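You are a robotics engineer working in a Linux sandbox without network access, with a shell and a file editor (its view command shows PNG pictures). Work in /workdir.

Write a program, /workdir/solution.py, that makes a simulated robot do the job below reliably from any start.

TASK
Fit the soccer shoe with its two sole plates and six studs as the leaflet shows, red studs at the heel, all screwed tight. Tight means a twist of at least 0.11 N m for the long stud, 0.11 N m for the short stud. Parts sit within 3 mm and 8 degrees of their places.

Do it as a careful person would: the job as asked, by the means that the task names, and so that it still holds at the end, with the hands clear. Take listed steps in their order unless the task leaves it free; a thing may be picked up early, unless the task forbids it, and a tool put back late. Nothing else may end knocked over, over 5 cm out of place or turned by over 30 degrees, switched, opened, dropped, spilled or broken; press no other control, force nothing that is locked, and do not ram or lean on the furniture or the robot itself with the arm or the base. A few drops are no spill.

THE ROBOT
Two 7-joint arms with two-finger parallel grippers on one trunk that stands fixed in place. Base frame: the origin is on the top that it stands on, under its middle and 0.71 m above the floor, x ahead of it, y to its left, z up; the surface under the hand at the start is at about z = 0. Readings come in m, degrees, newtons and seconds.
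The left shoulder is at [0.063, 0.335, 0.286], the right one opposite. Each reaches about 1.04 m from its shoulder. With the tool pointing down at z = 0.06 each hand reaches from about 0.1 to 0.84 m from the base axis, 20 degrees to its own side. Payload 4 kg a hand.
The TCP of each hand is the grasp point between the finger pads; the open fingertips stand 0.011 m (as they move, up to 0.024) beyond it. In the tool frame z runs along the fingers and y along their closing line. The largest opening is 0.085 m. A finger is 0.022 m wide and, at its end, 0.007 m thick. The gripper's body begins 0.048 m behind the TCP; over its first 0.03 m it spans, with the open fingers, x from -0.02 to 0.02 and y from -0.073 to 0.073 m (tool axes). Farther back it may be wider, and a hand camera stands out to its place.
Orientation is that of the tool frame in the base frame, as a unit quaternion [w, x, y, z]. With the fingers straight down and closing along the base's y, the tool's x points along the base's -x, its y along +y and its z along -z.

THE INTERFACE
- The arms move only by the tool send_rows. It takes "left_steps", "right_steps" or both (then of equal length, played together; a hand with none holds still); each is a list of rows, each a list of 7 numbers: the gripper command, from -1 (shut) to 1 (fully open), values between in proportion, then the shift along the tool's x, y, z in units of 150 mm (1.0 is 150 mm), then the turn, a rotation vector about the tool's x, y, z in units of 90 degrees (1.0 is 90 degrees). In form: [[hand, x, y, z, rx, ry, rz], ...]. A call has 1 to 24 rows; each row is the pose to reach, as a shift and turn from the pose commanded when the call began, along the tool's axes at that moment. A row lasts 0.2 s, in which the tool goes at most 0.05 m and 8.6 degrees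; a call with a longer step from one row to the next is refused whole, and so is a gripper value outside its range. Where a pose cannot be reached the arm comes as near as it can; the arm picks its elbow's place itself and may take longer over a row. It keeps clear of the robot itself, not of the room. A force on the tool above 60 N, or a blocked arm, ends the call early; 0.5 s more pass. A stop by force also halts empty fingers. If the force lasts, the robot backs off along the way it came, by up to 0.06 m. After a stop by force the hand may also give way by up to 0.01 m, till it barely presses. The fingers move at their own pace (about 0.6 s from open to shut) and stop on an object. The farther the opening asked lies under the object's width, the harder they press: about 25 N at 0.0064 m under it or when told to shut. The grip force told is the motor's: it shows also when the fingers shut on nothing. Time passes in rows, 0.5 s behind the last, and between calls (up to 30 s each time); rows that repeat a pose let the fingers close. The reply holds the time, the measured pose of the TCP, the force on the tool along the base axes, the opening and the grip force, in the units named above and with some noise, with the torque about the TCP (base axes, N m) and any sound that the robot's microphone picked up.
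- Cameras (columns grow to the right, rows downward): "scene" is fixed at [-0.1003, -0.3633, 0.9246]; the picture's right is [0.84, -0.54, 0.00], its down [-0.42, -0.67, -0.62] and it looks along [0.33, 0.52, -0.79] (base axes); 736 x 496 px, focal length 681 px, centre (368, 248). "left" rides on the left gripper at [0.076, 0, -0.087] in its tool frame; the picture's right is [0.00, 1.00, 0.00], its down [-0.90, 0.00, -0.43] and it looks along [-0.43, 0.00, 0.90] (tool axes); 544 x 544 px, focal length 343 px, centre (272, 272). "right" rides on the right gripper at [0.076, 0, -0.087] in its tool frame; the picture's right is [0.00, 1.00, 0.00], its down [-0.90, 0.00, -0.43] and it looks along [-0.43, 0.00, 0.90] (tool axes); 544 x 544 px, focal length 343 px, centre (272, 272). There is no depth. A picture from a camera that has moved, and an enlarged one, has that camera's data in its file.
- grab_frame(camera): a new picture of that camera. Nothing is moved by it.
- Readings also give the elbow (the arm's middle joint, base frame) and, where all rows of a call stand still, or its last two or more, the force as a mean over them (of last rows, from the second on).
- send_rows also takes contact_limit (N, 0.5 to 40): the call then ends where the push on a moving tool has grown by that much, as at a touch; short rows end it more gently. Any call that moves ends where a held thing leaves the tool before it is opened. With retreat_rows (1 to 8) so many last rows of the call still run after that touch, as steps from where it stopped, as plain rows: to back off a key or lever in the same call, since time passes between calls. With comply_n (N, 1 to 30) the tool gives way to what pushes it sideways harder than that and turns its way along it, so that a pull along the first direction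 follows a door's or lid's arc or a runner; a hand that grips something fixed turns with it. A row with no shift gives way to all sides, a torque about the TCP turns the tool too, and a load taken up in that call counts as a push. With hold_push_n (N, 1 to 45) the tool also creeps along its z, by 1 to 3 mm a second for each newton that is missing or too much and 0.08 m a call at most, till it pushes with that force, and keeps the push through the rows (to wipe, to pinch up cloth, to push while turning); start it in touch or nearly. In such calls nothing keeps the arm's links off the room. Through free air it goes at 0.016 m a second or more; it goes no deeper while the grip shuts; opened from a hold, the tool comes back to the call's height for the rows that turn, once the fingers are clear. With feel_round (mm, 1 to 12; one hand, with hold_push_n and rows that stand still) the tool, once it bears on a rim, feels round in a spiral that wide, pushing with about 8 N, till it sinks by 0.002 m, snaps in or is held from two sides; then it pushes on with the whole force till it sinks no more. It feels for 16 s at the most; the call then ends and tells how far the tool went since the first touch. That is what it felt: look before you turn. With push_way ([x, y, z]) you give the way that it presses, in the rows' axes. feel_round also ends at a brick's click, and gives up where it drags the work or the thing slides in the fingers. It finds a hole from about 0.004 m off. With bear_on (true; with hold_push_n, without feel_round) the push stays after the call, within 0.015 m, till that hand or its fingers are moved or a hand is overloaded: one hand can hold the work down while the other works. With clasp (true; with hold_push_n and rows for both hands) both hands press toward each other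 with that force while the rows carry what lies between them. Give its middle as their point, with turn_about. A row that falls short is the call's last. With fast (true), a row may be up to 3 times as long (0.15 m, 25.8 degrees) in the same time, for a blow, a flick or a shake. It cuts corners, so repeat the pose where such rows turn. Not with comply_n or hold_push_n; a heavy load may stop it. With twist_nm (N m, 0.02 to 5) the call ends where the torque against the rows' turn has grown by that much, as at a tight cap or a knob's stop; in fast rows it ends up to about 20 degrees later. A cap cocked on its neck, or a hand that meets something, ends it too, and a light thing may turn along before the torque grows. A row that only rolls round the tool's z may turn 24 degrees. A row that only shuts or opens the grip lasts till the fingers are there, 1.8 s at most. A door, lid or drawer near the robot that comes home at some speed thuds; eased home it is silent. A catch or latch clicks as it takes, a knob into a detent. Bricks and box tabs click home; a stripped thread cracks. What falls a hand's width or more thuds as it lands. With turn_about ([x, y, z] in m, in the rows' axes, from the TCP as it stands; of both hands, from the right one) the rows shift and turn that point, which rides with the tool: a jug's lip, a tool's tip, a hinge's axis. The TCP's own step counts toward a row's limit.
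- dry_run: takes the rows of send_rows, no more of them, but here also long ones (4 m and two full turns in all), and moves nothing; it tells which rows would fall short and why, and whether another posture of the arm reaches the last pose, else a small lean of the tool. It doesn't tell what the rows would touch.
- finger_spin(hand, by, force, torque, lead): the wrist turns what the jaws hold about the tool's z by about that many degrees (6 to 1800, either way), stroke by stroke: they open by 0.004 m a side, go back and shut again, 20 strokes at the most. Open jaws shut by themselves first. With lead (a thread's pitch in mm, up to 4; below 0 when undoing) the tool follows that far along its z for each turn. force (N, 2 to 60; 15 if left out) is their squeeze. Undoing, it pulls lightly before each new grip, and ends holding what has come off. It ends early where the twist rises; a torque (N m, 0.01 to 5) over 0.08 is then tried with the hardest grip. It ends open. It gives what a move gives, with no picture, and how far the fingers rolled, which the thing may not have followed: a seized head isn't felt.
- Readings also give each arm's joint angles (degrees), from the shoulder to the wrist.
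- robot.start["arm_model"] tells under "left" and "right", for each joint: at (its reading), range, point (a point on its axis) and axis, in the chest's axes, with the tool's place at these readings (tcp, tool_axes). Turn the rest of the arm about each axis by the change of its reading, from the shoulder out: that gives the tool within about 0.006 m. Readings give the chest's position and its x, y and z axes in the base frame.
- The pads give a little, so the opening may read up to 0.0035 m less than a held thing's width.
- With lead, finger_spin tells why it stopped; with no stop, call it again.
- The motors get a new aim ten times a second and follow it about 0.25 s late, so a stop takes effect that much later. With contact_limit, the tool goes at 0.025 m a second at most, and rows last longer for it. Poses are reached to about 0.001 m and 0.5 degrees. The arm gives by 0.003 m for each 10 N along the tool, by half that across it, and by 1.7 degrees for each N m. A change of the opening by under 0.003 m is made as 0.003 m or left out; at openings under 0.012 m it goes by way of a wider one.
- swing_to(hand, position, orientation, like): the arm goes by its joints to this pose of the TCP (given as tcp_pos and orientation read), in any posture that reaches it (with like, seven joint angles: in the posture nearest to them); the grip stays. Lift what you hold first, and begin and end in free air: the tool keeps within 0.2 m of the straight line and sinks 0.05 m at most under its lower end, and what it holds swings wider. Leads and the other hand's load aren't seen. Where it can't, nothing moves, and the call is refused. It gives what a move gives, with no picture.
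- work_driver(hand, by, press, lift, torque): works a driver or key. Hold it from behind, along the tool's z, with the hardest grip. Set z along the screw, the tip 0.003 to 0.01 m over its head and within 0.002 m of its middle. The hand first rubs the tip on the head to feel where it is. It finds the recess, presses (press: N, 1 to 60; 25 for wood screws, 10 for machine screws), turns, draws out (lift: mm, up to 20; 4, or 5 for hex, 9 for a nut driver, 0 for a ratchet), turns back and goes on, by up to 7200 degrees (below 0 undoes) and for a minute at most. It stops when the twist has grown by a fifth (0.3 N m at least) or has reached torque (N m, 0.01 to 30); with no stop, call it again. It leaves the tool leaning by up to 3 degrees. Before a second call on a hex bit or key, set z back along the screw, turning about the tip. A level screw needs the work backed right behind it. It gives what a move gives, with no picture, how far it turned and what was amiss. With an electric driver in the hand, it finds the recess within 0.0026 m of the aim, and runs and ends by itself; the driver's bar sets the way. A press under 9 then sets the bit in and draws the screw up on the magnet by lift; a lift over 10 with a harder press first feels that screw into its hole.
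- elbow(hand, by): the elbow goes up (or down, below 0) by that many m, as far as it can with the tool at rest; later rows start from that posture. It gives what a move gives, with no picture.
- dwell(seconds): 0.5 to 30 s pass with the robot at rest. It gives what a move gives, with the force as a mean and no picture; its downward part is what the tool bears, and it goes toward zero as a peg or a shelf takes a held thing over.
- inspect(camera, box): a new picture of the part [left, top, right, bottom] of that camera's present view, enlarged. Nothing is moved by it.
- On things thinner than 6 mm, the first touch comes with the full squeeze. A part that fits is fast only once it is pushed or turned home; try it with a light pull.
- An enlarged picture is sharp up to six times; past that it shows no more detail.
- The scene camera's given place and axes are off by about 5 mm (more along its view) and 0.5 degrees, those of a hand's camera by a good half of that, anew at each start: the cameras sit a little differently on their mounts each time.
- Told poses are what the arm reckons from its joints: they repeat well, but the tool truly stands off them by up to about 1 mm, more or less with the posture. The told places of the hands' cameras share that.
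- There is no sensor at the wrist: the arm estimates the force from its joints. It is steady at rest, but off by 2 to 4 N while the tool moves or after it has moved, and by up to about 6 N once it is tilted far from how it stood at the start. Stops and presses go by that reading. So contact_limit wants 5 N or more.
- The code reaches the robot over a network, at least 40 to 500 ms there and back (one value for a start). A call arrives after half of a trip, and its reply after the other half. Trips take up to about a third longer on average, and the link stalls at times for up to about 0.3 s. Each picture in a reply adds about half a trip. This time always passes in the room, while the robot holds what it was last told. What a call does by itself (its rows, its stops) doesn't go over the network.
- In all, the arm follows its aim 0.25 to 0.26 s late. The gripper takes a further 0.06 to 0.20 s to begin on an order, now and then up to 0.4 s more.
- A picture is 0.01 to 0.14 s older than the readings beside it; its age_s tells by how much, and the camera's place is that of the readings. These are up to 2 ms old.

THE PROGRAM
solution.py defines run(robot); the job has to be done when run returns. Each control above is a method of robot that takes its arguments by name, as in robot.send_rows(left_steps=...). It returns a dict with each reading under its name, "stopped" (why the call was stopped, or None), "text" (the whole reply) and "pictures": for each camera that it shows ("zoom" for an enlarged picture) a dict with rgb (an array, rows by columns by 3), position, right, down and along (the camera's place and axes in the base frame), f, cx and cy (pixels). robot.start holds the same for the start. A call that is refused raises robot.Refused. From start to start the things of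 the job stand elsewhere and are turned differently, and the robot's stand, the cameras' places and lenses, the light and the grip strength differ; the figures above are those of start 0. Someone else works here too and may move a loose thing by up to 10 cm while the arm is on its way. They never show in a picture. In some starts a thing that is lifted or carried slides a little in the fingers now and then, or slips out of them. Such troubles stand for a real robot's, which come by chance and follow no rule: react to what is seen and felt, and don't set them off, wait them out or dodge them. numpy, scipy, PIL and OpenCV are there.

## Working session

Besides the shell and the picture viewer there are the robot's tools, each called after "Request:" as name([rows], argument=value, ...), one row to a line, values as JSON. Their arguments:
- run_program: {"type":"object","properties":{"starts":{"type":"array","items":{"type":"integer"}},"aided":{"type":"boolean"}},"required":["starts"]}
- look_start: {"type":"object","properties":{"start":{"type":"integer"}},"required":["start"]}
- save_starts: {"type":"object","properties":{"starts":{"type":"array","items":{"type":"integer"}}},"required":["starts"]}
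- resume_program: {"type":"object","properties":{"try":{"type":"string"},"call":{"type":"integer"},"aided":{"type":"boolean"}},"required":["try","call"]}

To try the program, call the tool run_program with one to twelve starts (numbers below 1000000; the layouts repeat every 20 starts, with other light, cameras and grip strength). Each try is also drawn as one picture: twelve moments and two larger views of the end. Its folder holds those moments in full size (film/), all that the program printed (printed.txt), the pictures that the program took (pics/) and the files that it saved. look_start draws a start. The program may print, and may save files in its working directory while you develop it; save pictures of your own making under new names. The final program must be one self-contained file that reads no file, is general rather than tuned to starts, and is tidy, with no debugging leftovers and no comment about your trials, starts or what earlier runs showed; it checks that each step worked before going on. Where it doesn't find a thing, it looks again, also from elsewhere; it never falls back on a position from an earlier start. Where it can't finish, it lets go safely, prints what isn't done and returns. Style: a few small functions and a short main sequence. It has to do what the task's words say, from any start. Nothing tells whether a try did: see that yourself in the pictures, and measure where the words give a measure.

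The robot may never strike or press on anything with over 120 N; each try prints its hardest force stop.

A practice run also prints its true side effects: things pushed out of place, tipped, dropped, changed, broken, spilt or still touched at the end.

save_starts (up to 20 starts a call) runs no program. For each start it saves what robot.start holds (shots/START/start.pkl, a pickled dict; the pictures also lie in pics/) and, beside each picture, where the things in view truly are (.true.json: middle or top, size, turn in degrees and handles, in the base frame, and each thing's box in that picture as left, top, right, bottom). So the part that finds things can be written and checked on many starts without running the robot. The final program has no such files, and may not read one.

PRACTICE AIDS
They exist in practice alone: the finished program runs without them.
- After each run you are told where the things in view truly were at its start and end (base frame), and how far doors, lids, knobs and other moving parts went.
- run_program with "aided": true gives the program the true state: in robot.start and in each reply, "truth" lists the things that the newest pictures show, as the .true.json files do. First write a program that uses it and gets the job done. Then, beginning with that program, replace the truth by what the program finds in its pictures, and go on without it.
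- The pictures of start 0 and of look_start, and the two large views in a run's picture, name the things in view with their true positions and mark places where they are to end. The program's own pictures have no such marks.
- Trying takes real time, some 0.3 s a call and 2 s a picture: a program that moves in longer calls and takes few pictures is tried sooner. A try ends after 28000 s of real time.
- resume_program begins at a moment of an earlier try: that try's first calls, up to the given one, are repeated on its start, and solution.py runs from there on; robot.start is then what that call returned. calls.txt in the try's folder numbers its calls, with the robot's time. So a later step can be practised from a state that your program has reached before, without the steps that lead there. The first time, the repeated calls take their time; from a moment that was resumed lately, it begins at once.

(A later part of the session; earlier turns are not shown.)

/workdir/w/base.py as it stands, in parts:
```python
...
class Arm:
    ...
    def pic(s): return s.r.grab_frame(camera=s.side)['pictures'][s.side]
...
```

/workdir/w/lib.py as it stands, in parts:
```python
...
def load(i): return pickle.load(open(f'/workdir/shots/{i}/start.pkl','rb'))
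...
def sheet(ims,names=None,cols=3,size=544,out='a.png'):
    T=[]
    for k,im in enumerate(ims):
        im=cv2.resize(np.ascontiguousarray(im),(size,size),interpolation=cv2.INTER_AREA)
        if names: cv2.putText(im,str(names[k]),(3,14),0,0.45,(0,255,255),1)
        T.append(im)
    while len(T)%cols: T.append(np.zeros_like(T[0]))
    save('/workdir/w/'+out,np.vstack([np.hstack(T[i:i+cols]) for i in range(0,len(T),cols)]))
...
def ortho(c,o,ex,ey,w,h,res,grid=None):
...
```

View /workdir/w/a.png

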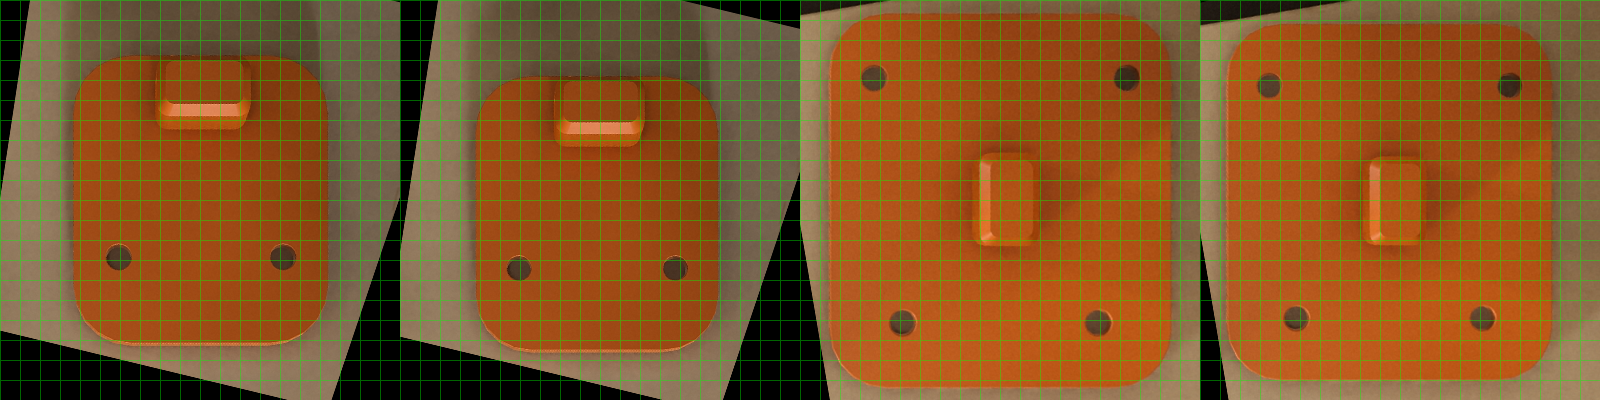

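View /workdir/w/b.png

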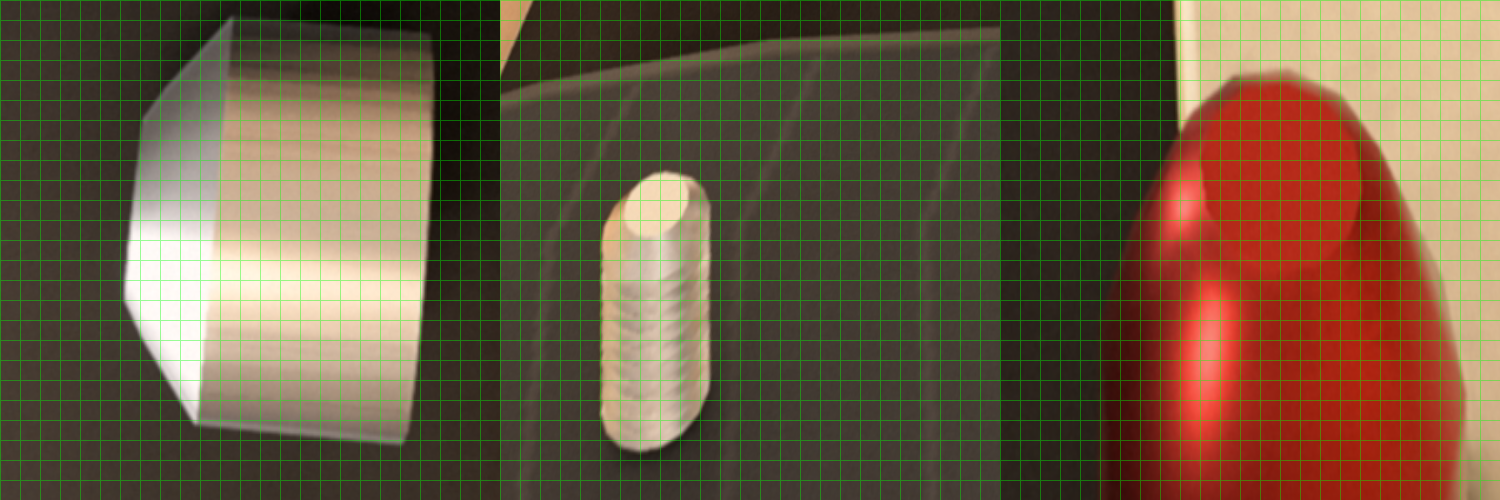

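```bash
cd /workdir/w; cat > meas2.py <<'E'
from lib import *
from scipy.optimize import least_squares
from scipy.spatial.transform import Rotation as Rot
np.set_printoptions(precision=4,suppress=True,linewidth=200)
L=pickle.load(open('../runs/005_start19/log.pkl','rb'))
D={l['tag']:l['cam'] for l in L}
sheet([D[k]['rgb'] for k in D if k.startswith('postsz') or k.startswith('postsh')]+[D['nearz']['rgb']],cols=6,size=270)
for y in(0,60,120,180,240):
    c=D['posts%d'%y]
    im=ortho(c,[0.342-0.06,0.05-0.15,0.161],[1,0,0],[0,1,0],0.12,0.3,0.0005)
    g=im.astype(float).mean(2); m=(cv2.morphologyEx(g,cv2.MORPH_TOPHAT,np.ones((25,25)))>40).astype(np.uint8)
    n,lab,st,ce=cv2.connectedComponentsWithStats(m)
    print(y,[tuple(np.round(ce[i]*0.5-[60,150],1).tolist()) for i in range(1,n) if 50<st[i,4]<400 and st[i,2]<28 and st[i,3]<28])
E
python meas2.py
```

```text
0 [(-32.1, -131.3), (13.5, -126.1), (-46.1, -110.6), (-33.5, -65.4), (29.3, -65.8), (-54.2, -59.6), (-26.1, -5.2), (22.7, -5.3), (0.8, 32.8), (-47.9, 53.5), (-21.2, 111.3), (19.0, 110.9), (14.6, 136.7)]
60 [(-31.7, -66.2), (30.8, -66.6), (24.0, -6.2), (-24.2, -5.9), (3.3, 30.6), (-19.5, 110.4), (20.8, 110.5), (56.4, 142.7)]
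120 [(-30.5, -64.7), (31.8, -64.9), (-23.2, -4.3), (25.2, -4.7), (-37.4, 26.9), (-58.3, 28.9), (6.0, 32.2), (-18.5, 112.2), (21.8, 112.0), (57.8, 125.4)]
180 [(21.0, -128.0), (39.9, -108.4), (-58.8, -90.8), (-30.7, -62.7), (31.7, -62.8), (-23.5, -2.6), (25.0, -2.9), (6.6, 35.4), (21.9, 114.0), (-18.7, 114.2)]
240 [(-9.3, -133.8), (36.8, -125.9), (26.3, -115.5), (-32.0, -62.4), (29.9, -62.8), (-25.1, -2.0), (23.3, -2.3), (4.2, 37.0), (-57.4, 82.8), (-38.9, 82.8), (-20.1, 114.3), (20.2, 114.1), (-5.8, 146.9)]
```

View /workdir/w/a.png

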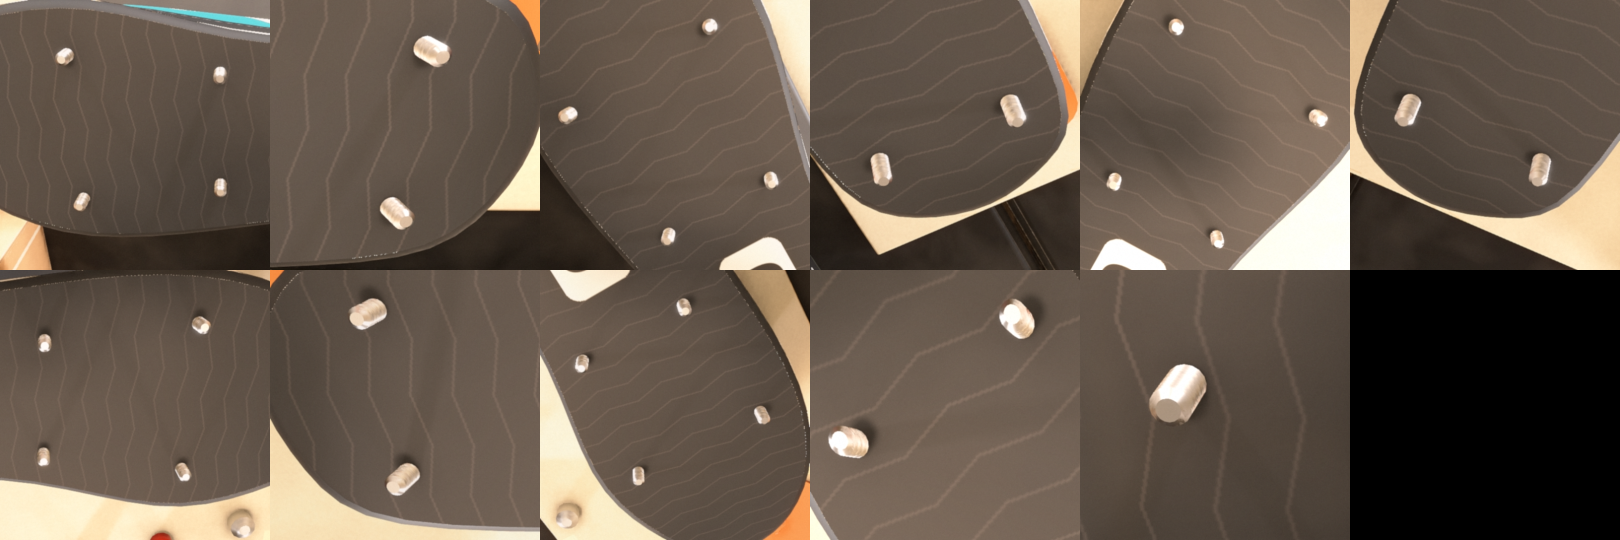

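```bash
mkdir -p /workdir/src; cd /workdir/src; cat > a_geom.py <<'E'
"""Fit the soccer shoe with its two sole plates and six studs, in the leaflet's order.

Everything is found with the hand cameras, by laying outlines of the known parts over the edges
in the pictures. Poses are 4 x 4 matrices in the base frame; lengths are in m, angles in degrees.
"""
import itertools

import cv2
import numpy as np
from scipy.ndimage import map_coordinates, maximum_filter
from scipy.optimize import least_squares
from scipy.spatial.transform import Rotation

MM = 0.001
X, Y, Z = np.eye(3)


# ---------------------------------------------------------------- poses

def frame(at=(0, 0, 0), turn=(0, 0, 0)):
    """The pose at a point, turned by a rotation vector in degrees."""
    pose = np.eye(4)
    pose[:3, :3] = Rotation.from_rotvec(np.asarray(turn, float), degrees=True).as_matrix()
    pose[:3, 3] = at
    return pose


def inverse(pose):
    return np.linalg.inv(pose)


def apply(pose, points):
    return np.asarray(points) @ pose[:3, :3].T + pose[:3, 3]


def turn_of(pose):
    return Rotation.from_matrix(pose[:3, :3]).as_rotvec(degrees=True)


def raised(pose, by):
    return frame(Z * by) @ pose


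def heading(vector):
    return np.degrees(np.arctan2(vector[1], vector[0]))


def tilt_of(pose):
    return np.degrees(np.arccos(np.clip(pose[2, 2], -1, 1)))


def wrap(angle):
    return (angle + 180) % 360 - 180


def norm(vector):
    return np.linalg.norm(vector, axis=-1)


def tool_pose(at, yaw, lean=0.0):
    """Fingers down with the camera looking toward yaw; lean swings the fingers that way too."""
    return frame(at, Z * yaw) @ frame(turn=Y * (180 - lean))

E
cat > b_parts.py <<'E'

# ---------------------------------------------------------------- the parts

class Turned:
    """A turned part, given by its rings (radius, height, whether the ring shows as an edge)."""

    def __init__(self, rings, bore=0.0):
        self.radii, self.heights = np.array(rings, float)[:, :2].T * MM
        self.sharp = [ring[2] for ring in rings]
        self.bore = bore * MM
        sides = np.column_stack([np.diff(self.heights), -np.diff(self.radii)])
        self.normals = np.vstack([[0, -1], sides / norm(sides)[:, None], [0, 1]])

    def outline(self, eye):
        """Points and tangents of the edges that show from the eye, all in the part's frame."""
        spacing = self.radii.max() / 8
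        points, tangents = [], []
        rings = [(r, h, self.normals[i:i + 2], sharp)
                 for i, (r, h, sharp) in enumerate(zip(self.radii, self.heights, self.sharp))]
        if self.bore:
            rings.append((self.bore, self.heights[0], self.normals[[0, 0]], True))
        for radius, height, normals, sharp in rings:
            out = circle(int(2 * np.pi * radius / spacing))
            facing = np.outer(out @ eye - radius, normals[:, 0]) + (eye[2] - height) * normals[:, 1] > 0
            out = out[facing.any(1) if sharp else facing.sum(1) == 1]
            points.append(out * radius + Z * height)
            tangents.append(np.cross(Z, out))
        for i, (across, up) in enumerate(self.normals[1:-1]):
            cosine = (self.radii[i] + up / across * (self.heights[i] - eye[2])) / (norm(eye[:2]) + 1e-9)
            for side in (-1, 1) if abs(cosine) < 1 else ():
                angle = np.arctan2(eye[1], eye[0]) + side * np.arccos(cosine)
                ends = np.outer(self.radii[i:i + 2], [np.cos(angle), np.sin(angle), 0])
                ends[:, 2] = self.heights[i:i + 2]
                line = ends[1] - ends[0]
                seen = norm(np.cross(line, eye)) / norm(eye)
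                shares = (np.arange(round(seen / spacing)) + 0.5) * spacing / max(seen, spacing)
                points.append(ends[0] + np.outer(shares, line))
                tangents.append(np.tile(line / norm(line), (len(shares), 1)))
        return np.vstack(points), np.vstack(tangents)


class Posts:
    """Threaded posts of the sole, in the shoe's frame: x toward the toe, z up from the sole."""

    def __init__(self, places):
        self.places = places

    def outline(self, eye):
        each = [POST.outline(eye - place) for place in self.places]
        return (np.vstack([points + place for (points, _), place in zip(each, self.places)]),
                np.vstack([tangents for _, tangents in each]))


class Plate:
    """A sole plate, in its own frame: x toward the toe, z up from its underside."""

    def __init__(self, name, size, holes, lug, lug_size, seat):
        self.name = name
        self.size, self.holes, self.lug, self.lug_size = (
            np.array(v, float) * MM for v in (size, holes, lug, lug_size))
        self.seat = frame(X * seat * MM)
        out = circle(48, 0.5)
        corners = np.sign(out) * [*(self.size / 2 - PLATE_CORNER), 0] + out * PLATE_CORNER
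        rims, outward = [corners], [out]
        for axis, sign in itertools.product((0, 1), (-1, 1)):
            way, along = np.eye(3)[axis] * sign, np.eye(3)[1 - axis]
            steps = np.linspace(-1, 1, 20) * (self.size[1 - axis] / 2 - PLATE_CORNER)
            rims.append(way * self.size[axis] / 2 + np.outer(steps, along))
            outward.append(np.tile(way, (20, 1)))
        for hole in self.holes:
            rims.append(hole + circle(20) * HOLE_RADIUS)
            outward.append(-circle(20))
        self.rim, self.outward = np.vstack(rims), np.vstack(outward)

    def outline(self, eye):
        """Where the orange ends: a wall that faces the eye ends at its lower edge."""
        hidden = ((eye - self.rim) * self.outward).sum(1) < 0
        upper = hidden == (eye[2] > 0)
        return self.rim + np.outer(upper, Z * PLATE_THICKNESS), np.cross(Z, self.outward)


def circle(count, phase=0.0):
    angles = (np.arange(count) + phase) * 2 * np.pi / count
    return np.column_stack([np.cos(angles), np.sin(angles), np.zeros(count)])


BOARD_TOP, SOLE_TOP = 6 * MM, 156 * MM
PLATE_THICKNESS, PLATE_CORNER, HOLE_RADIUS, LUG_TOP = 2 * MM, 14 * MM, 3 * MM, 14 * MM
POST = Turned([(2.5, 0, True), (2.5, 8.5, False), (1.5, 10, True)])
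POST_PLACES = np.array([(x, y * side, 0) for x, y in ((-112, 20), (4, 24), (64, 31)) for side in (-1, 1)]) * MM
HEEL_PLATE = Plate('heel plate', (70, 62), [(-14, -20, 0), (-14, 20, 0)], (24, 0, 0), (14, 22), -98)
FOREFOOT_PLATE = Plate('forefoot plate', (92, 84), [(-30, -24, 0), (-30, 24, 0), (30, -31, 0), (30, 31, 0)],
                       (0, 0, 0), (22, 14), 34)
# A stud's frame has its origin on the axis, in the middle of the twelve-sided waist.
RED_STUD = Turned([(8.9, -5, True), (8.9, 5, False), (7.0, 10, False), (3.8, 14, True)], bore=2.6)
GREY_STUD = Turned([(8.9, -5, True), (8.9, 5, True), (3.8, 9, True)], bore=2.6)

E
cat > c_vision.py <<'E'

# ---------------------------------------------------------------- pictures

class Picture:
    """A picture with its camera; correction is the true camera in the frame of the told one."""

    def __init__(self, data, correction):
        self.rgb = np.asarray(data['rgb'], np.float32)
        self.told = np.eye(4)
        self.told[:3] = np.column_stack([data[key] for key in ('right', 'down', 'along', 'position')])
        self.focal, self.centre = float(data['f']), np.array([data['cx'], data['cy']], float) - 0.5
        self.camera = self.told @ correction
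        self.fields = {}

    @property
    def eye(self):
        return self.camera[:3, 3]

    def project(self, points, camera=None):
        seen = apply(inverse(self.camera if camera is None else camera), points)
        return seen[..., :2] / np.maximum(seen[..., 2:], 1e-3) * self.focal + self.centre

    def on_level(self, pixels, height):
        """Where the rays through these pixels meet the level at this height."""
        flat = (np.asarray(pixels, float) - self.centre) / self.focal
        rays = flat @ self.camera[:3, :2].T + self.camera[:3, 2]
        return self.eye + rays * (height - self.eye[2]) / rays[..., 2:]

    def pixel_size(self, point):
        return apply(inverse(self.camera), point)[2] / self.focal

    def orangeness(self):
        soft = cv2.GaussianBlur(self.rgb, (0, 0), 0.8) + 6
        return np.log(soft[..., 0] / soft[..., 1])

    def edges(self, orange=False):
        """Edges as complex numbers: the strength 0 to 1 whatever the light, the angle doubled."""
        if orange not in self.fields:
            layers = self.orangeness()[..., None] if orange else np.log(self.rgb + 12)
            layers = cv2.GaussianBlur(layers, (0, 0), 1.0).reshape(layers.shape)
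            down, across = np.gradient(layers, axis=(0, 1))
            energy = (across ** 2 + down ** 2).sum(2)
            level = energy + cv2.GaussianBlur(energy, (0, 0), 3) + 4 * np.median(energy) + 1e-7
            self.fields[orange] = (((across + 1j * down) ** 2).sum(2) / level).astype(np.complex64)
        return self.fields[orange]

    def drawn(self, part, pose):
        """The part's outline in this picture: its points, their pixels and their unit normals."""
        points, tangents = part.outline(apply(inverse(pose), self.eye))
        pixels = self.project(apply(pose, points))
        step = self.project(apply(pose, points + tangents * 1e-4)) - pixels
        normals = step[:, ::-1] * [-1, 1] / (norm(step)[:, None] + 1e-12)
        return points, pixels, normals

    def support(self, part, pixels, normals):
        """How well an edge with these normals runs through these pixels, from -1 to 1."""
        field = self.edges(isinstance(part, Plate))
        found = map_coordinates(field, np.moveaxis(pixels[..., ::-1], -1, 0), order=1)
        return (found * (normals[..., 0] - 1j * normals[..., 1]) ** 2).real

    def scores(self, part, pose, places, blur):
        """The outline's support summed up, for the part moved to each of these nearby places."""
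        _, pixels, normals = self.drawn(part, pose)
        shifts = self.project(places) - self.project(pose[:3, 3])
        reach = int(np.abs(shifts).max()) + 2
        field = np.pad(self.edges(isinstance(part, Plate)), reach)
        total = np.zeros((2 * reach + 1, 2 * reach + 1), np.complex64)
        weights = ((normals[:, 0] - 1j * normals[:, 1]) ** 2).astype(np.complex64)
        for (u, v), weight in zip(np.rint(pixels).astype(int), weights):
            if 0 <= u < self.rgb.shape[1] and 0 <= v < self.rgb.shape[0]:
                total += weight * field[v:v + 2 * reach + 1, u:u + 2 * reach + 1]
        total = cv2.GaussianBlur(np.ascontiguousarray(total.real), (0, 0), blur / self.pixel_size(pose[:3, 3]))
        return map_coordinates(total, np.moveaxis(shifts[..., ::-1] + reach, -1, 0), order=1)


def edge_matches(picture, part, pose, reach):
    """For each outline point the best edge within reach: point, edge pixel, normal and strength."""
    points, pixels, normals = picture.drawn(part, pose)
    span = max(reach / picture.pixel_size(apply(pose, points.mean(0))), 1.5)
    steps = np.linspace(-span, span, 2 * int(2 * span) + 1)
    line = pixels[:, None] + steps[:, None] * normals[:, None]
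    support = picture.support(part, line, normals[:, None])
    best = np.clip((support * (1 - 0.4 * (steps / span) ** 2)).argmax(1), 1, len(steps) - 2)
    before, at, after = (support[np.arange(len(best)), best + k] for k in (-1, 0, 1))
    between = np.clip((before - after) / (2 * np.minimum(before - 2 * at + after, -1e-6)), -1, 1)
    offsets = steps[best] + between * (steps[1] - steps[0])
    good = at > 0.25
    return points[good], (pixels + offsets[:, None] * normals)[good], normals[good], at[good]


def track(part, pose, pictures, slack, reach=1.5 * MM, camera_slack=None):
    """Pull a part's pose onto the edges in the pictures.

    slack tells how far it may be off, along (mm) and about (degrees) its own axes. With
    camera_slack the pictures' camera is corrected too.
    """
    slack = np.array([*slack, *(camera_slack or ())], float)
    start, cameras = pose, [picture.camera for picture in pictures]

    def placed(values):
        change = values * slack
        moved = frame(change[6:9] * MM, change[9:]) if camera_slack else np.eye(4)
        return start @ frame(change[:3] * MM, change[3:6]), [camera @ moved for camera in cameras]

    def misfit(values, matches, scale):
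        now, eyes = placed(values)
        errors = [((picture.project(apply(now, points), eye) - pixels) * normals).sum(1) * size / scale
                  for picture, eye, ((points, pixels, normals, _), size) in zip(pictures, eyes, matches)]
        errors = np.concatenate(errors)
        weights = np.concatenate([match[3] for match, _ in matches])
        return np.concatenate([weights * np.sign(errors) * np.sqrt(np.log1p(errors ** 2)), values])

    values = np.zeros(len(slack))
    for share in (1, 0.7, 0.45, 0.3):
        matches = [(edge_matches(picture, part, pose, reach * share), picture.pixel_size(pose[:3, 3]))
                   for picture in pictures]
        scale = max(reach * share / 3, 0.15 * MM)
        values = least_squares(misfit, values, args=(matches, scale), diff_step=None, max_nfev=8).x
        pose, eyes = placed(values)
        for picture, eye in zip(pictures, eyes):
            picture.camera = eye
    return pose


def agreement(part, pose, pictures, reach=0.3 * MM):
    """The share of the part's outline that lies on edges in the pictures."""
    found = sum(len(edge_matches(picture, part, pose, reach)[0]) for picture in pictures)
    return found / sum(len(picture.drawn(part, pose)[0]) for picture in pictures)

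E
cd ../w; cat > core.py <<'E'
import glob as _g
for _f in sorted(_g.glob('/workdir/src/[a-y]_*.py')): exec(compile(open(_f).read(),_f,'exec'))
np.set_printoptions(precision=4,suppress=True,linewidth=200)
from lib import *
def overlay(pic,items,S=1,crop=None):
    im=cv2.resize(pic.rgb.astype(np.uint8),None,fx=S,fy=S,interpolation=cv2.INTER_CUBIC)
    for k,(part,pose) in enumerate(items):
        _,px,_=pic.drawn(part,pose)
        for u in px: cv2.circle(im,tuple(np.rint(((u+.5)*S-.5)*16).astype(int).tolist()),12,[(0,255,0),(0,128,255),(255,0,255)][k%3],-1,cv2.LINE_AA,4)
    if crop is not None:
        c=(pic.project(crop[0])+.5)*S; h=int(crop[1]/pic.pixel_size(np.array(crop[0]))*S)
        im=cv2.getRectSubPix(im,(2*h,2*h),tuple(c.tolist()))
    return im
E
cat > t1.py <<'E'
from core import *
import time
L=pickle.load(open('../runs/005_start19/log.pkl','rb'))
D={l['tag']:l['cam'] for l in L}
pics=[Picture(D[k],np.eye(4)) for k in D if k.startswith('postsz') or k.startswith('postsh')]
shoe=frame([0.342,0.05,SOLE_TOP],Z*-90)
P=Posts(POST_PLACES)
t=time.time()
for r in (6,2,1):
    shoe=track(P,shoe,pics,(5,5,5,.01,.01,3),r*MM,(3,3,3,.4,.4,.4))
    C=inverse(pics[0].told)@pics[0].camera
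    print(shoe[:3,3],turn_of(shoe),C[:3,3]*1000,turn_of(C),[round(agreement(P,shoe,[p]),2) for p in pics],time.time()-t)
for pl in POST_PLACES:
    T=track(POST,shoe@frame(pl),pics,(1,1,1,.01,.01,.01),0.7*MM); print((inverse(shoe)@T)[:3,3]*1000)
near=[Picture(D[k],C) for k in ('nearz','nearz2')]
sheet([overlay(p,[(P,shoe)],3,(apply(shoe,POST_PLACES[k]+Z*.005),.008)) for p,k in zip(pics+near,[2,0,3,1,4,0,5,1,3,0,4,5])],cols=6,size=270)
pickle.dump(C,open('C19.pkl','wb'))
E
python t1.py
```

```text
[0.342  0.05   0.1564] [  0.001    0.0004 -89.8435] [-0.2286  1.6681  1.5096] [ 0.1148  0.3926 -0.3354] [0.59, 0.33, 0.54, 0.33, 0.52, 0.34, 0.61, 0.32, 0.61, 0.28] 0.5949957370758057
[0.342  0.0501 0.1567] [  0.0011   0.001  -88.3053] [-2.237   1.7556  1.2999] [ 0.1031  1.0588 -1.7205] [0.59, 0.33, 0.53, 0.33, 0.53, 0.34, 0.6, 0.32, 0.61, 0.28] 0.8656644821166992
[0.342  0.0501 0.1578] [ -0.       0.0013 -86.8344] [-4.0815  2.3165  0.3637] [ 0.1082  1.6801 -3.0521] [0.59, 0.33, 0.54, 0.33, 0.53, 0.34, 0.6, 0.32, 0.61, 0.28] 1.1333436965942383
[-111.9942  -20.0163    0.0114]
[-111.9978   20.015    -0.0059]
[  4.0249 -24.0165  -0.0114]
[ 3.994  24.0026  0.0286]
[ 63.97   -30.9967   0.0465]
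[63.9945 31.0165 -0.0152]
```

View /workdir/w/a.png

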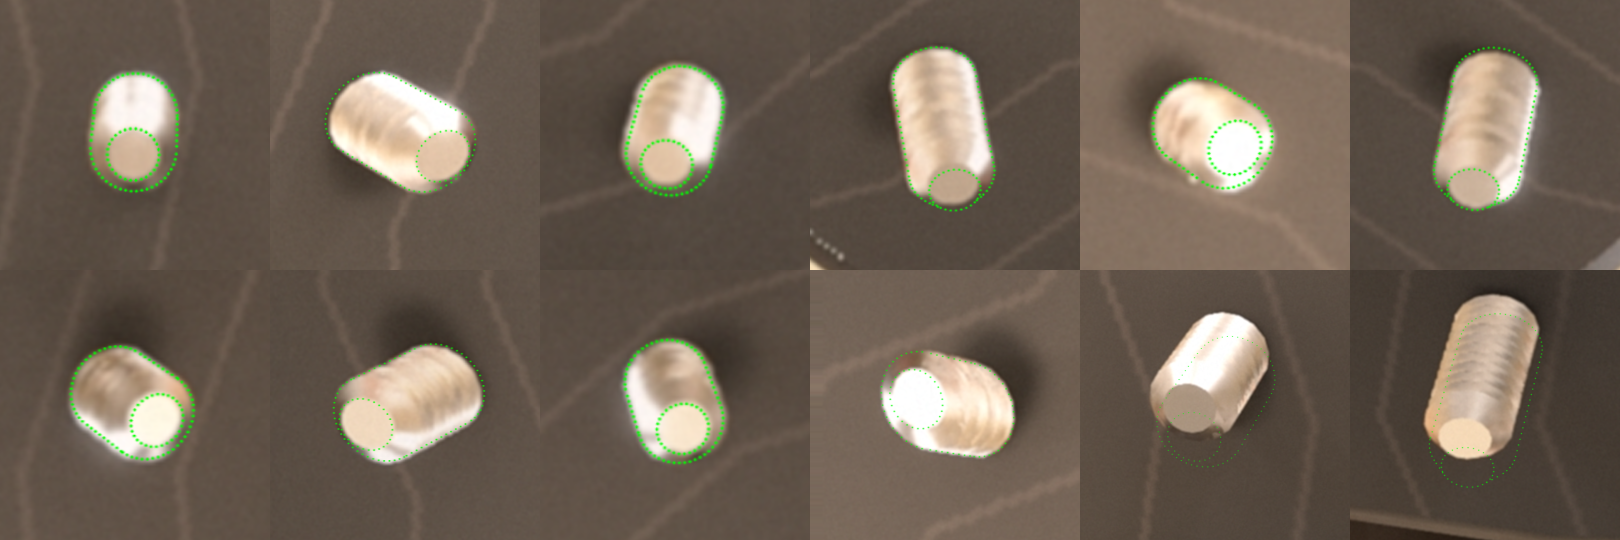

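```bash
cd /workdir/src; cat > d_arm.py <<'E'

# ---------------------------------------------------------------- the arms

CLEAR_HEIGHT = 0.24
FULL_OPENING = 0.085
WRIST_BACK = 0.31


class Setback(Exception):
    """A step didn't work out."""


def fingertips(opening):
    """How far the fingertips stand beyond the TCP at this opening."""
    return np.sqrt(57.15 ** 2 - (opening / MM / 2 - 5.1) ** 2) * MM - 32.6 * MM


class Arm:
    def __init__(self, robot, side):
        self.robot, self.side = robot, side
        self.reply = robot.start
        self.grip = 1.0
        self.correction = np.eye(4)
        self.shoulder = np.add(robot.start['arm_model'][side]['point'][1], robot.start['chest position'])
        self.sign = np.sign(self.shoulder[1])
        first = Picture(robot.start['pictures'][side], self.correction)
        self.mount, self.focal, self.width = inverse(self.pose) @ first.told, first.focal, first.rgb.shape[1]

    def reading(self, name):
        return np.array(self.reply[f'{self.side}_{name}'])

    @property
    def pose(self):
        pose = frame(self.reading('tcp_pos'))
        pose[:3, :3] = Rotation.from_quat(np.roll(self.reading('orientation'), -1)).as_matrix()
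        return pose

    @property
    def opening(self):
        return float(self.reading('gripper_width'))

    def rows(self, poses):
        steps = [inverse(self.pose) @ pose for pose in poses]
        return {f'{self.side}_steps': [[float(v) for v in (self.grip, *step[:3, 3] / 0.15, *turn_of(step) / 90)]
                                       for step in steps]}

    def move(self, *goals, step=0.045, **options):
        """Go straight from goal to goal. Returns why the robot stopped early, if it did."""
        poses, last = [], self.pose
        for goal in goals:
            shift, turn = (inverse(last) @ goal)[:3, 3], turn_of(inverse(last) @ goal)
            count = int(max(norm(shift) / step, norm(turn) / 8.2)) + 1
            poses += [last @ frame(shift * k / count, turn * k / count) for k in range(1, count + 1)]
            last = goal
        for first in range(0, len(poses), 21):
            self.reply = self.robot.send_rows(**self.rows(poses[first:first + 21]), **options)
            if self.reply['stopped']:
                return self.reply['stopped']
        return None

    def set_opening(self, opening):
        self.grip = float(np.clip(2 * opening / FULL_OPENING - 1, -1, 1))
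        self.reply = self.robot.send_rows(**self.rows([self.pose]))

    def wrist_turn(self, pose):
        """About how far the last joint is turned from its middle at this pose."""
        return wrap(heading(pose[:3, 1]) - 90 - heading(pose[:3, 3] - self.shoulder) + 180)

    def route(self, goal, start=None, height=CLEAR_HEIGHT):
        """Up, across and down to the goal, turning the way that keeps the wrist off its stops."""
        start = self.pose if start is None else start
        up, over = (raised(pose, max(height - pose[2, 3], 0)) for pose in (start, goal))
        yaws = [heading(pose[:3, 1]) - 90 for pose in (start, goal)]
        leans = [np.degrees(np.arcsin(pose[2, 0])) for pose in (start, goal)]
        swing = wrap(heading(goal[:3, 3] - self.shoulder) - heading(start[:3, 3] - self.shoulder))
        turn = self.wrist_turn(goal) - self.wrist_turn(start) + swing
        count = int(abs(turn) / 60) + 1
        across = [tool_pose(up[:3, 3] + (over - up)[:3, 3] * k / count, yaws[0] + turn * k / count,
                            -leans[0] - (leans[1] - leans[0]) * k / count) for k in range(1, count)]
        return [up, *across, over, goal]

    def travel(self, goal, height=CLEAR_HEIGHT):
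        return self.move(*self.route(goal, height=height))

    def look(self, points=None, margin=0.0):
        """A picture from this hand, enlarged round the points if there are any."""
        if points is None:
            return Picture(self.robot.grab_frame(camera=self.side)['pictures'][self.side], self.correction)
        seen = apply(inverse(self.pose @ self.mount @ self.correction), np.atleast_2d(points))
        pixels = seen[:, :2] / seen[:, 2:] * self.focal + self.width / 2
        size = np.ptp(pixels, axis=0).max() + 2 * margin * self.focal / seen[:, 2].min()
        size = int(np.clip(size, self.width / 6 + 1, self.width))
        left, top = (int(v) for v in np.clip((pixels.min(0) + pixels.max(0) - size) / 2, 0, self.width - size))
        reply = self.robot.inspect(camera=self.side, box=[left, top, left + size, top + size])
        return Picture(reply['pictures']['zoom'], self.correction)

E
cd ..; cat > w/mk.sh <<'E'
#!/bin/bash
# build solution.py from the source parts, with an experiment's run() appended if one is given
cd /workdir
if [ -n "$1" ]; then cat src/[a-y]_*.py w/dev.py "$1" > solution.py; else cat src/[a-z]_*.py > solution.py; fi
python -m py_compile solution.py && wc -l solution.py; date
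E
chmod +x w/mk.sh; cat > w/dev.py <<'E'

import pickle, time
np.set_printoptions(precision=4,suppress=True,linewidth=200)
LOG=[]
def keep(tag,arm,pic,**kw):
    c=dict(rgb=pic.rgb.astype(np.uint8),position=pic.told[:3,3],right=pic.told[:3,0],down=pic.told[:3,1],along=pic.told[:3,2],f=pic.focal,cx=pic.centre[0]+.5,cy=pic.centre[1]+.5)
    LOG.append(dict(tag=tag,side=arm.side,cam=c,pose=arm.pose,joints=arm.reading('joint angles'),corr=arm.correction.copy(),**kw)); return pic
def dump(): pickle.dump(LOG,open('log.pkl','wb'))
def brief(arm,tag=''):
    r=arm.reply; s=arm.side
    extra=[l for l in r['text'].split('\n') if not l.startswith(('left_','right_','chest','clock','left joints','right joints'))]
    print(f"[{r['clock']}] {tag} {s} p={r[s+'_tcp_pos']} q={r[s+'_orientation']} F={r[s+'_ft_force']} T={r[s+'_wrist_torque']} w={r[s+'_gripper_width']} g={r[s+'_gripper_force']} j={r[s+'_joint angles']} stop={r['stopped']} {extra}")
def true(robot,name): return [t for t in robot.start['truth'] if t['name']==name]
E
cat > w/e1.py <<'E'
def run(robot):
    L,R=Arm(robot,'left'),Arm(robot,'right')
    shoe=frame([0.342,0.1,SOLE_TOP],Z*-90); posts=apply(shoe,POST_PLACES+Z*.005)
    R.travel(tool_pose([0.29,-0.56,0.33],90)); brief(R,'park')
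    for A in (L,R):
        s=A.sign
        for y,z,yaw,lean in [(0.1,.3,0,0),(0.1,.3,70,0),(0.1,.3,140,0),(0.1,.3,210,0),(0.16,.3,210,0),(0.04,.3,210,0),(0.04,.24,140,0),(0.2,.24,140,0),(0.2,.24,40,0),(0.04,.24,40,0),(0.1,.38,40,0),(0.1,.28,90,-20),(0.1,.28,90,15)]:
            g=tool_pose([0.342,y,z],s*yaw,lean); A.travel(g); brief(A)
            sel=posts if z>.25 else (posts[2:] if y<.1 else posts[:2])
            p=keep('cal',A,A.look(sel,.015))
            m=inverse(A.pose)@p.told; print('   mount',m[:3,3]*1000,turn_of(m),'err',(A.pose-g)[:3,3]*1000,turn_of(inverse(g)@A.pose),'wt',A.wrist_turn(g))
        A.travel(tool_pose([0.22,0.0 if s>0 else 0.16,0.1],s*60)); brief(A)
        for w in (0.085,0.03,0.0):
            A.set_opening(w); brief(A,'open')
            A.move(tool_pose([0.22,0.0 if s>0 else 0.16,0.04],s*60))
            A.move(tool_pose([0.22,0.0 if s>0 else 0.16,0.01],s*60),step=0.002,contact_limit=6); brief(A,'touch')
            A.move(A.pose,A.pose,A.pose); brief(A,'still')
            A.move(tool_pose([0.22,0.0 if s>0 else 0.16,0.05],s*60)); brief(A,'up')
        A.set_opening(0.085)
        r=robot.dry_run(**A.rows(A.route(tool_pose([0.15,s*.3,0.02],s*60)))); print(r)
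        r=robot.dry_run(**A.rows(A.route(tool_pose([0.25,-s*.1,0.02],-s*60,55)))); print(r)
        r=robot.dry_run(**A.rows(A.route(tool_pose([0.06,-s*.1,0.02],s*180,0)))); print(r)
        r=robot.dry_run(**A.rows(A.route(tool_pose([0.08,0,0.02],s*0,0)))); print(r)
        A.travel(tool_pose([0.29,s*0.56,0.33],-s*90)); brief(A,'park')
    dump()
E
w/mk.sh w/e1.py
```

```text
423 solution.py
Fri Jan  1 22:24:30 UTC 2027
```

Request:
run_program(starts=[0], aided=true)

```text
start 0: the program ran to its end; ended at 176 s after 101 calls; force stops 0; side effects: none; picture: runs/006_start0/film.png
truly, at the start (base frame, m): heel plate middle [0.353, 0.33, 0.013], turned -14.0 degrees; clamped soccer shoe middle [0.342, 0.1, 0.086], turned -90.0 degrees; forefoot plate middle [0.305, -0.126, 0.013], turned -81.0 degrees; long stud middle [0.194, 0.204, 0.016], turned -115.0 degrees; long stud middle [0.125, -0.017, 0.01], turned 16.0 degrees; short stud middle [0.241, 0.239, 0.013], turned 10.0 degrees; short stud middle [0.179, 0.133, 0.013], turned -53.0 degrees; short stud middle [0.161, 0.063, 0.007], turned 4.0 degrees; short stud middle [0.221, -0.083, 0.013], turned -177.0 degrees; front short carton flap middle [0.525, -0.171, 0.145], turned to -0.0 degrees (shut 0.0, open 160.0); stud leaflet middle [0.561, 0.347, 0.264], turned -89.0 degrees; left long carton flap middle [0.678, -0.097, 0.15], turned to 0.0 degrees (shut 0.0, open 160.0); cream work board middle [0.302, 0.1, 0.003], turned -90.0 degrees; packing tape middle [0.681, -0.163, 0.147], its own corners [[0.457, -0.138, 0.106], [0.461, -0.21, 0.106], [0.905, -0.189, 0.106], [0.901, -0.117, 0.106]], 90% lying open; Tempo Run packing slip middle [0.693, -0.163, 0.126], its own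 corners [[0.556, -0.274, 0.126], [0.835, -0.267, 0.127], [0.83, -0.051, 0.127], [0.551, -0.059, 0.126]], 100% lying open; right long carton flap middle [0.684, -0.23, 0.15], turned to 0.0 degrees (shut 0.0, open 160.0)
truly, at the end (base frame, m): heel plate middle [0.353, 0.33, 0.013], turned -14.0 degrees; clamped soccer shoe middle [0.342, 0.1, 0.086], turned -90.0 degrees; forefoot plate middle [0.305, -0.126, 0.013], turned -81.0 degrees; long stud middle [0.194, 0.204, 0.016], turned -115.0 degrees; long stud middle [0.125, -0.017, 0.01], turned 16.0 degrees; short stud middle [0.241, 0.239, 0.013], turned 10.0 degrees; short stud middle [0.179, 0.133, 0.013], turned -53.0 degrees; short stud middle [0.161, 0.063, 0.007], turned 4.0 degrees; short stud middle [0.221, -0.083, 0.013], turned -177.0 degrees; stud leaflet middle [0.561, 0.347, 0.264], turned -89.0 degrees; red t-shirt middle [0.224, 0.779, 0.04], its own corners (two of the hem, then the upper outer ends) [[0.305, 0.734, 0.006], [0.137, 0.709, 0.016], [0.16, 0.766, 0.005], [0.26, 0.779, 0.005]], the middle of its top edge [0.137, 0.839, 0.01], 19% lying open
truly, parts that move: front short carton flap turns from 0 (shut) to 160 (open) degrees: -0 at the start, -0 to -0 on the way, -0 at the end; left long carton flap turns from 0 (shut) to 160 (open) degrees: 0 at the start, 0 to 0 on the way, 0 at the end; right long carton flap turns from 0 (shut) to 160 (open) degrees: 0 at the start, 0 to 0 on the way, 0 at the end; shoe box lid turns from 0 (shut) to 165 (open) degrees: -0 at the start, -0 to -0 on the way, -0 at the end
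hand would fall short': "row 4 (row 4: the arm would meet the robot's body; short by 0.12 m and 0.0 degrees; no clear posture reaches the last pose from here; it does with the tool turned by [0.0, 15.0, 0.0] degrees about the base axes)", 'truth': [{'name': 'heel plate', 'centre': [0.353, 0.33, 0.013], 'size': [0.07, 0.062, 0.014], 'yaw': -14.0, 'tilt': 0, 'foot_top_z': [0.006, 0.02]}, {'name': 'clamped soccer shoe', 'centre': [0.342, 0.1, 0.086], 'size': [0.295, 0.11, 0.16], 'yaw': -90.0, 'tilt': 0, 'foot_top_z': [0.006, 0.166]}, {'name': 'forefoot plate', 'centre': [0.305, -0.126, 0.013], 'size': [0.092, 0.084, 0.014], 'yaw': -81.0, 'tilt': 0, 'foot_top_z': [0.006, 0.02]}, {'name': 'long stud', 'centre': [0.194, 0.204, 0.016], 'size': [0.018, 0.018, 0.019], 'yaw': -115.0, 'tilt': 0, 'foot_top_z': [0.006, 0.025]}, {'name': 'long stud', 'centre': [0.125, -0.017, 0.01], 'size': [0.018, 0.018, 0.019], 'yaw': 16.0, 'tilt': 0, 'foot_top_z': [0.0, 0.019]}, {'name': 'short stud', 'centre': [0.241, 0.239, 0.013], 'size': [0.018, 0.018, 0.014], 'yaw': 10.0, 'tilt': 0, 'foot_top_z': [0.006, 0.02]}, {'name': 'short stud', 'centre': [0.179, 0.133, 0.013], 'size': [0.018, 0.018, 0.014], 'yaw': -53.0, 'tilt': 0, 'foot_top_z': [0.006, 0.02]}, {'name': 'short stud', 'centre': [0.161, 0.063, 0.007], 'size': [0.018, 0.018, 0.014], 'yaw': 4.0, 'tilt': 0, 'foot_top_z': [0.0, 0.014]}, {'name': 'short stud', 'centre': [0.221, -0.083, 0.013], 'size': [0.018, 0.018, 0.014], 'yaw': -177.0, 'tilt': 0, 'foot_top_z': [0.006, 0.02]}, {'name': 'cream work board', 'centre': [0.302, 0.1, 0.003], 'size': [0.56, 0.25, 0.006], 'yaw': -90.0, 'tilt': 0, 'foot_top_z': [0.0, 0.006]}, {'name': 'stud leaflet', 'centre': [0.561, 0.347, 0.264], 'size': [0.42, 0.193, 0.265], 'yaw': -89.0, 'tilt': 0, 'foot_top_z':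 [0.131, 0.396]}, {'name': 'red t-shirt', 'centre': [0.224, 0.779, 0.04], 'corners': [[0.33, 0.732, 0.015], [0.296, 0.819, 0.038], [0.146, 0.864, 0.006], [0.137, 0.709, 0.016]], 'top_z': 0.117, 'own_corners': [[0.305, 0.734, 0.006], [0.137, 0.709, 0.016], [0.16, 0.766, 0.005], [0.26, 0.779, 0.005]], 'lies_open': 0.19, 'neck': [0.137, 0.839, 0.01]}, {'name': 'shoe box', 'centre': [0.627, 0.352, 0.064], 'size': [0.256, 0.344, 0.128], 'yaw': -87.0, 'tilt': 0, 'foot_top_z': [0.0, 0.128]}], 'pictures': {}}
[175.4] park right p=[0.2924, -0.5597, 0.3317] q=[0.004, 0.709, -0.705, 0.001] F=[0.1, 1.2, 0.8] T=[-0.2, 0.14, -0.11] w=0.0853 g=0.1 j=[1.2, 1.9, 47.9, 100.6, -1.0, 78.0, -42.7] stop=None []
```

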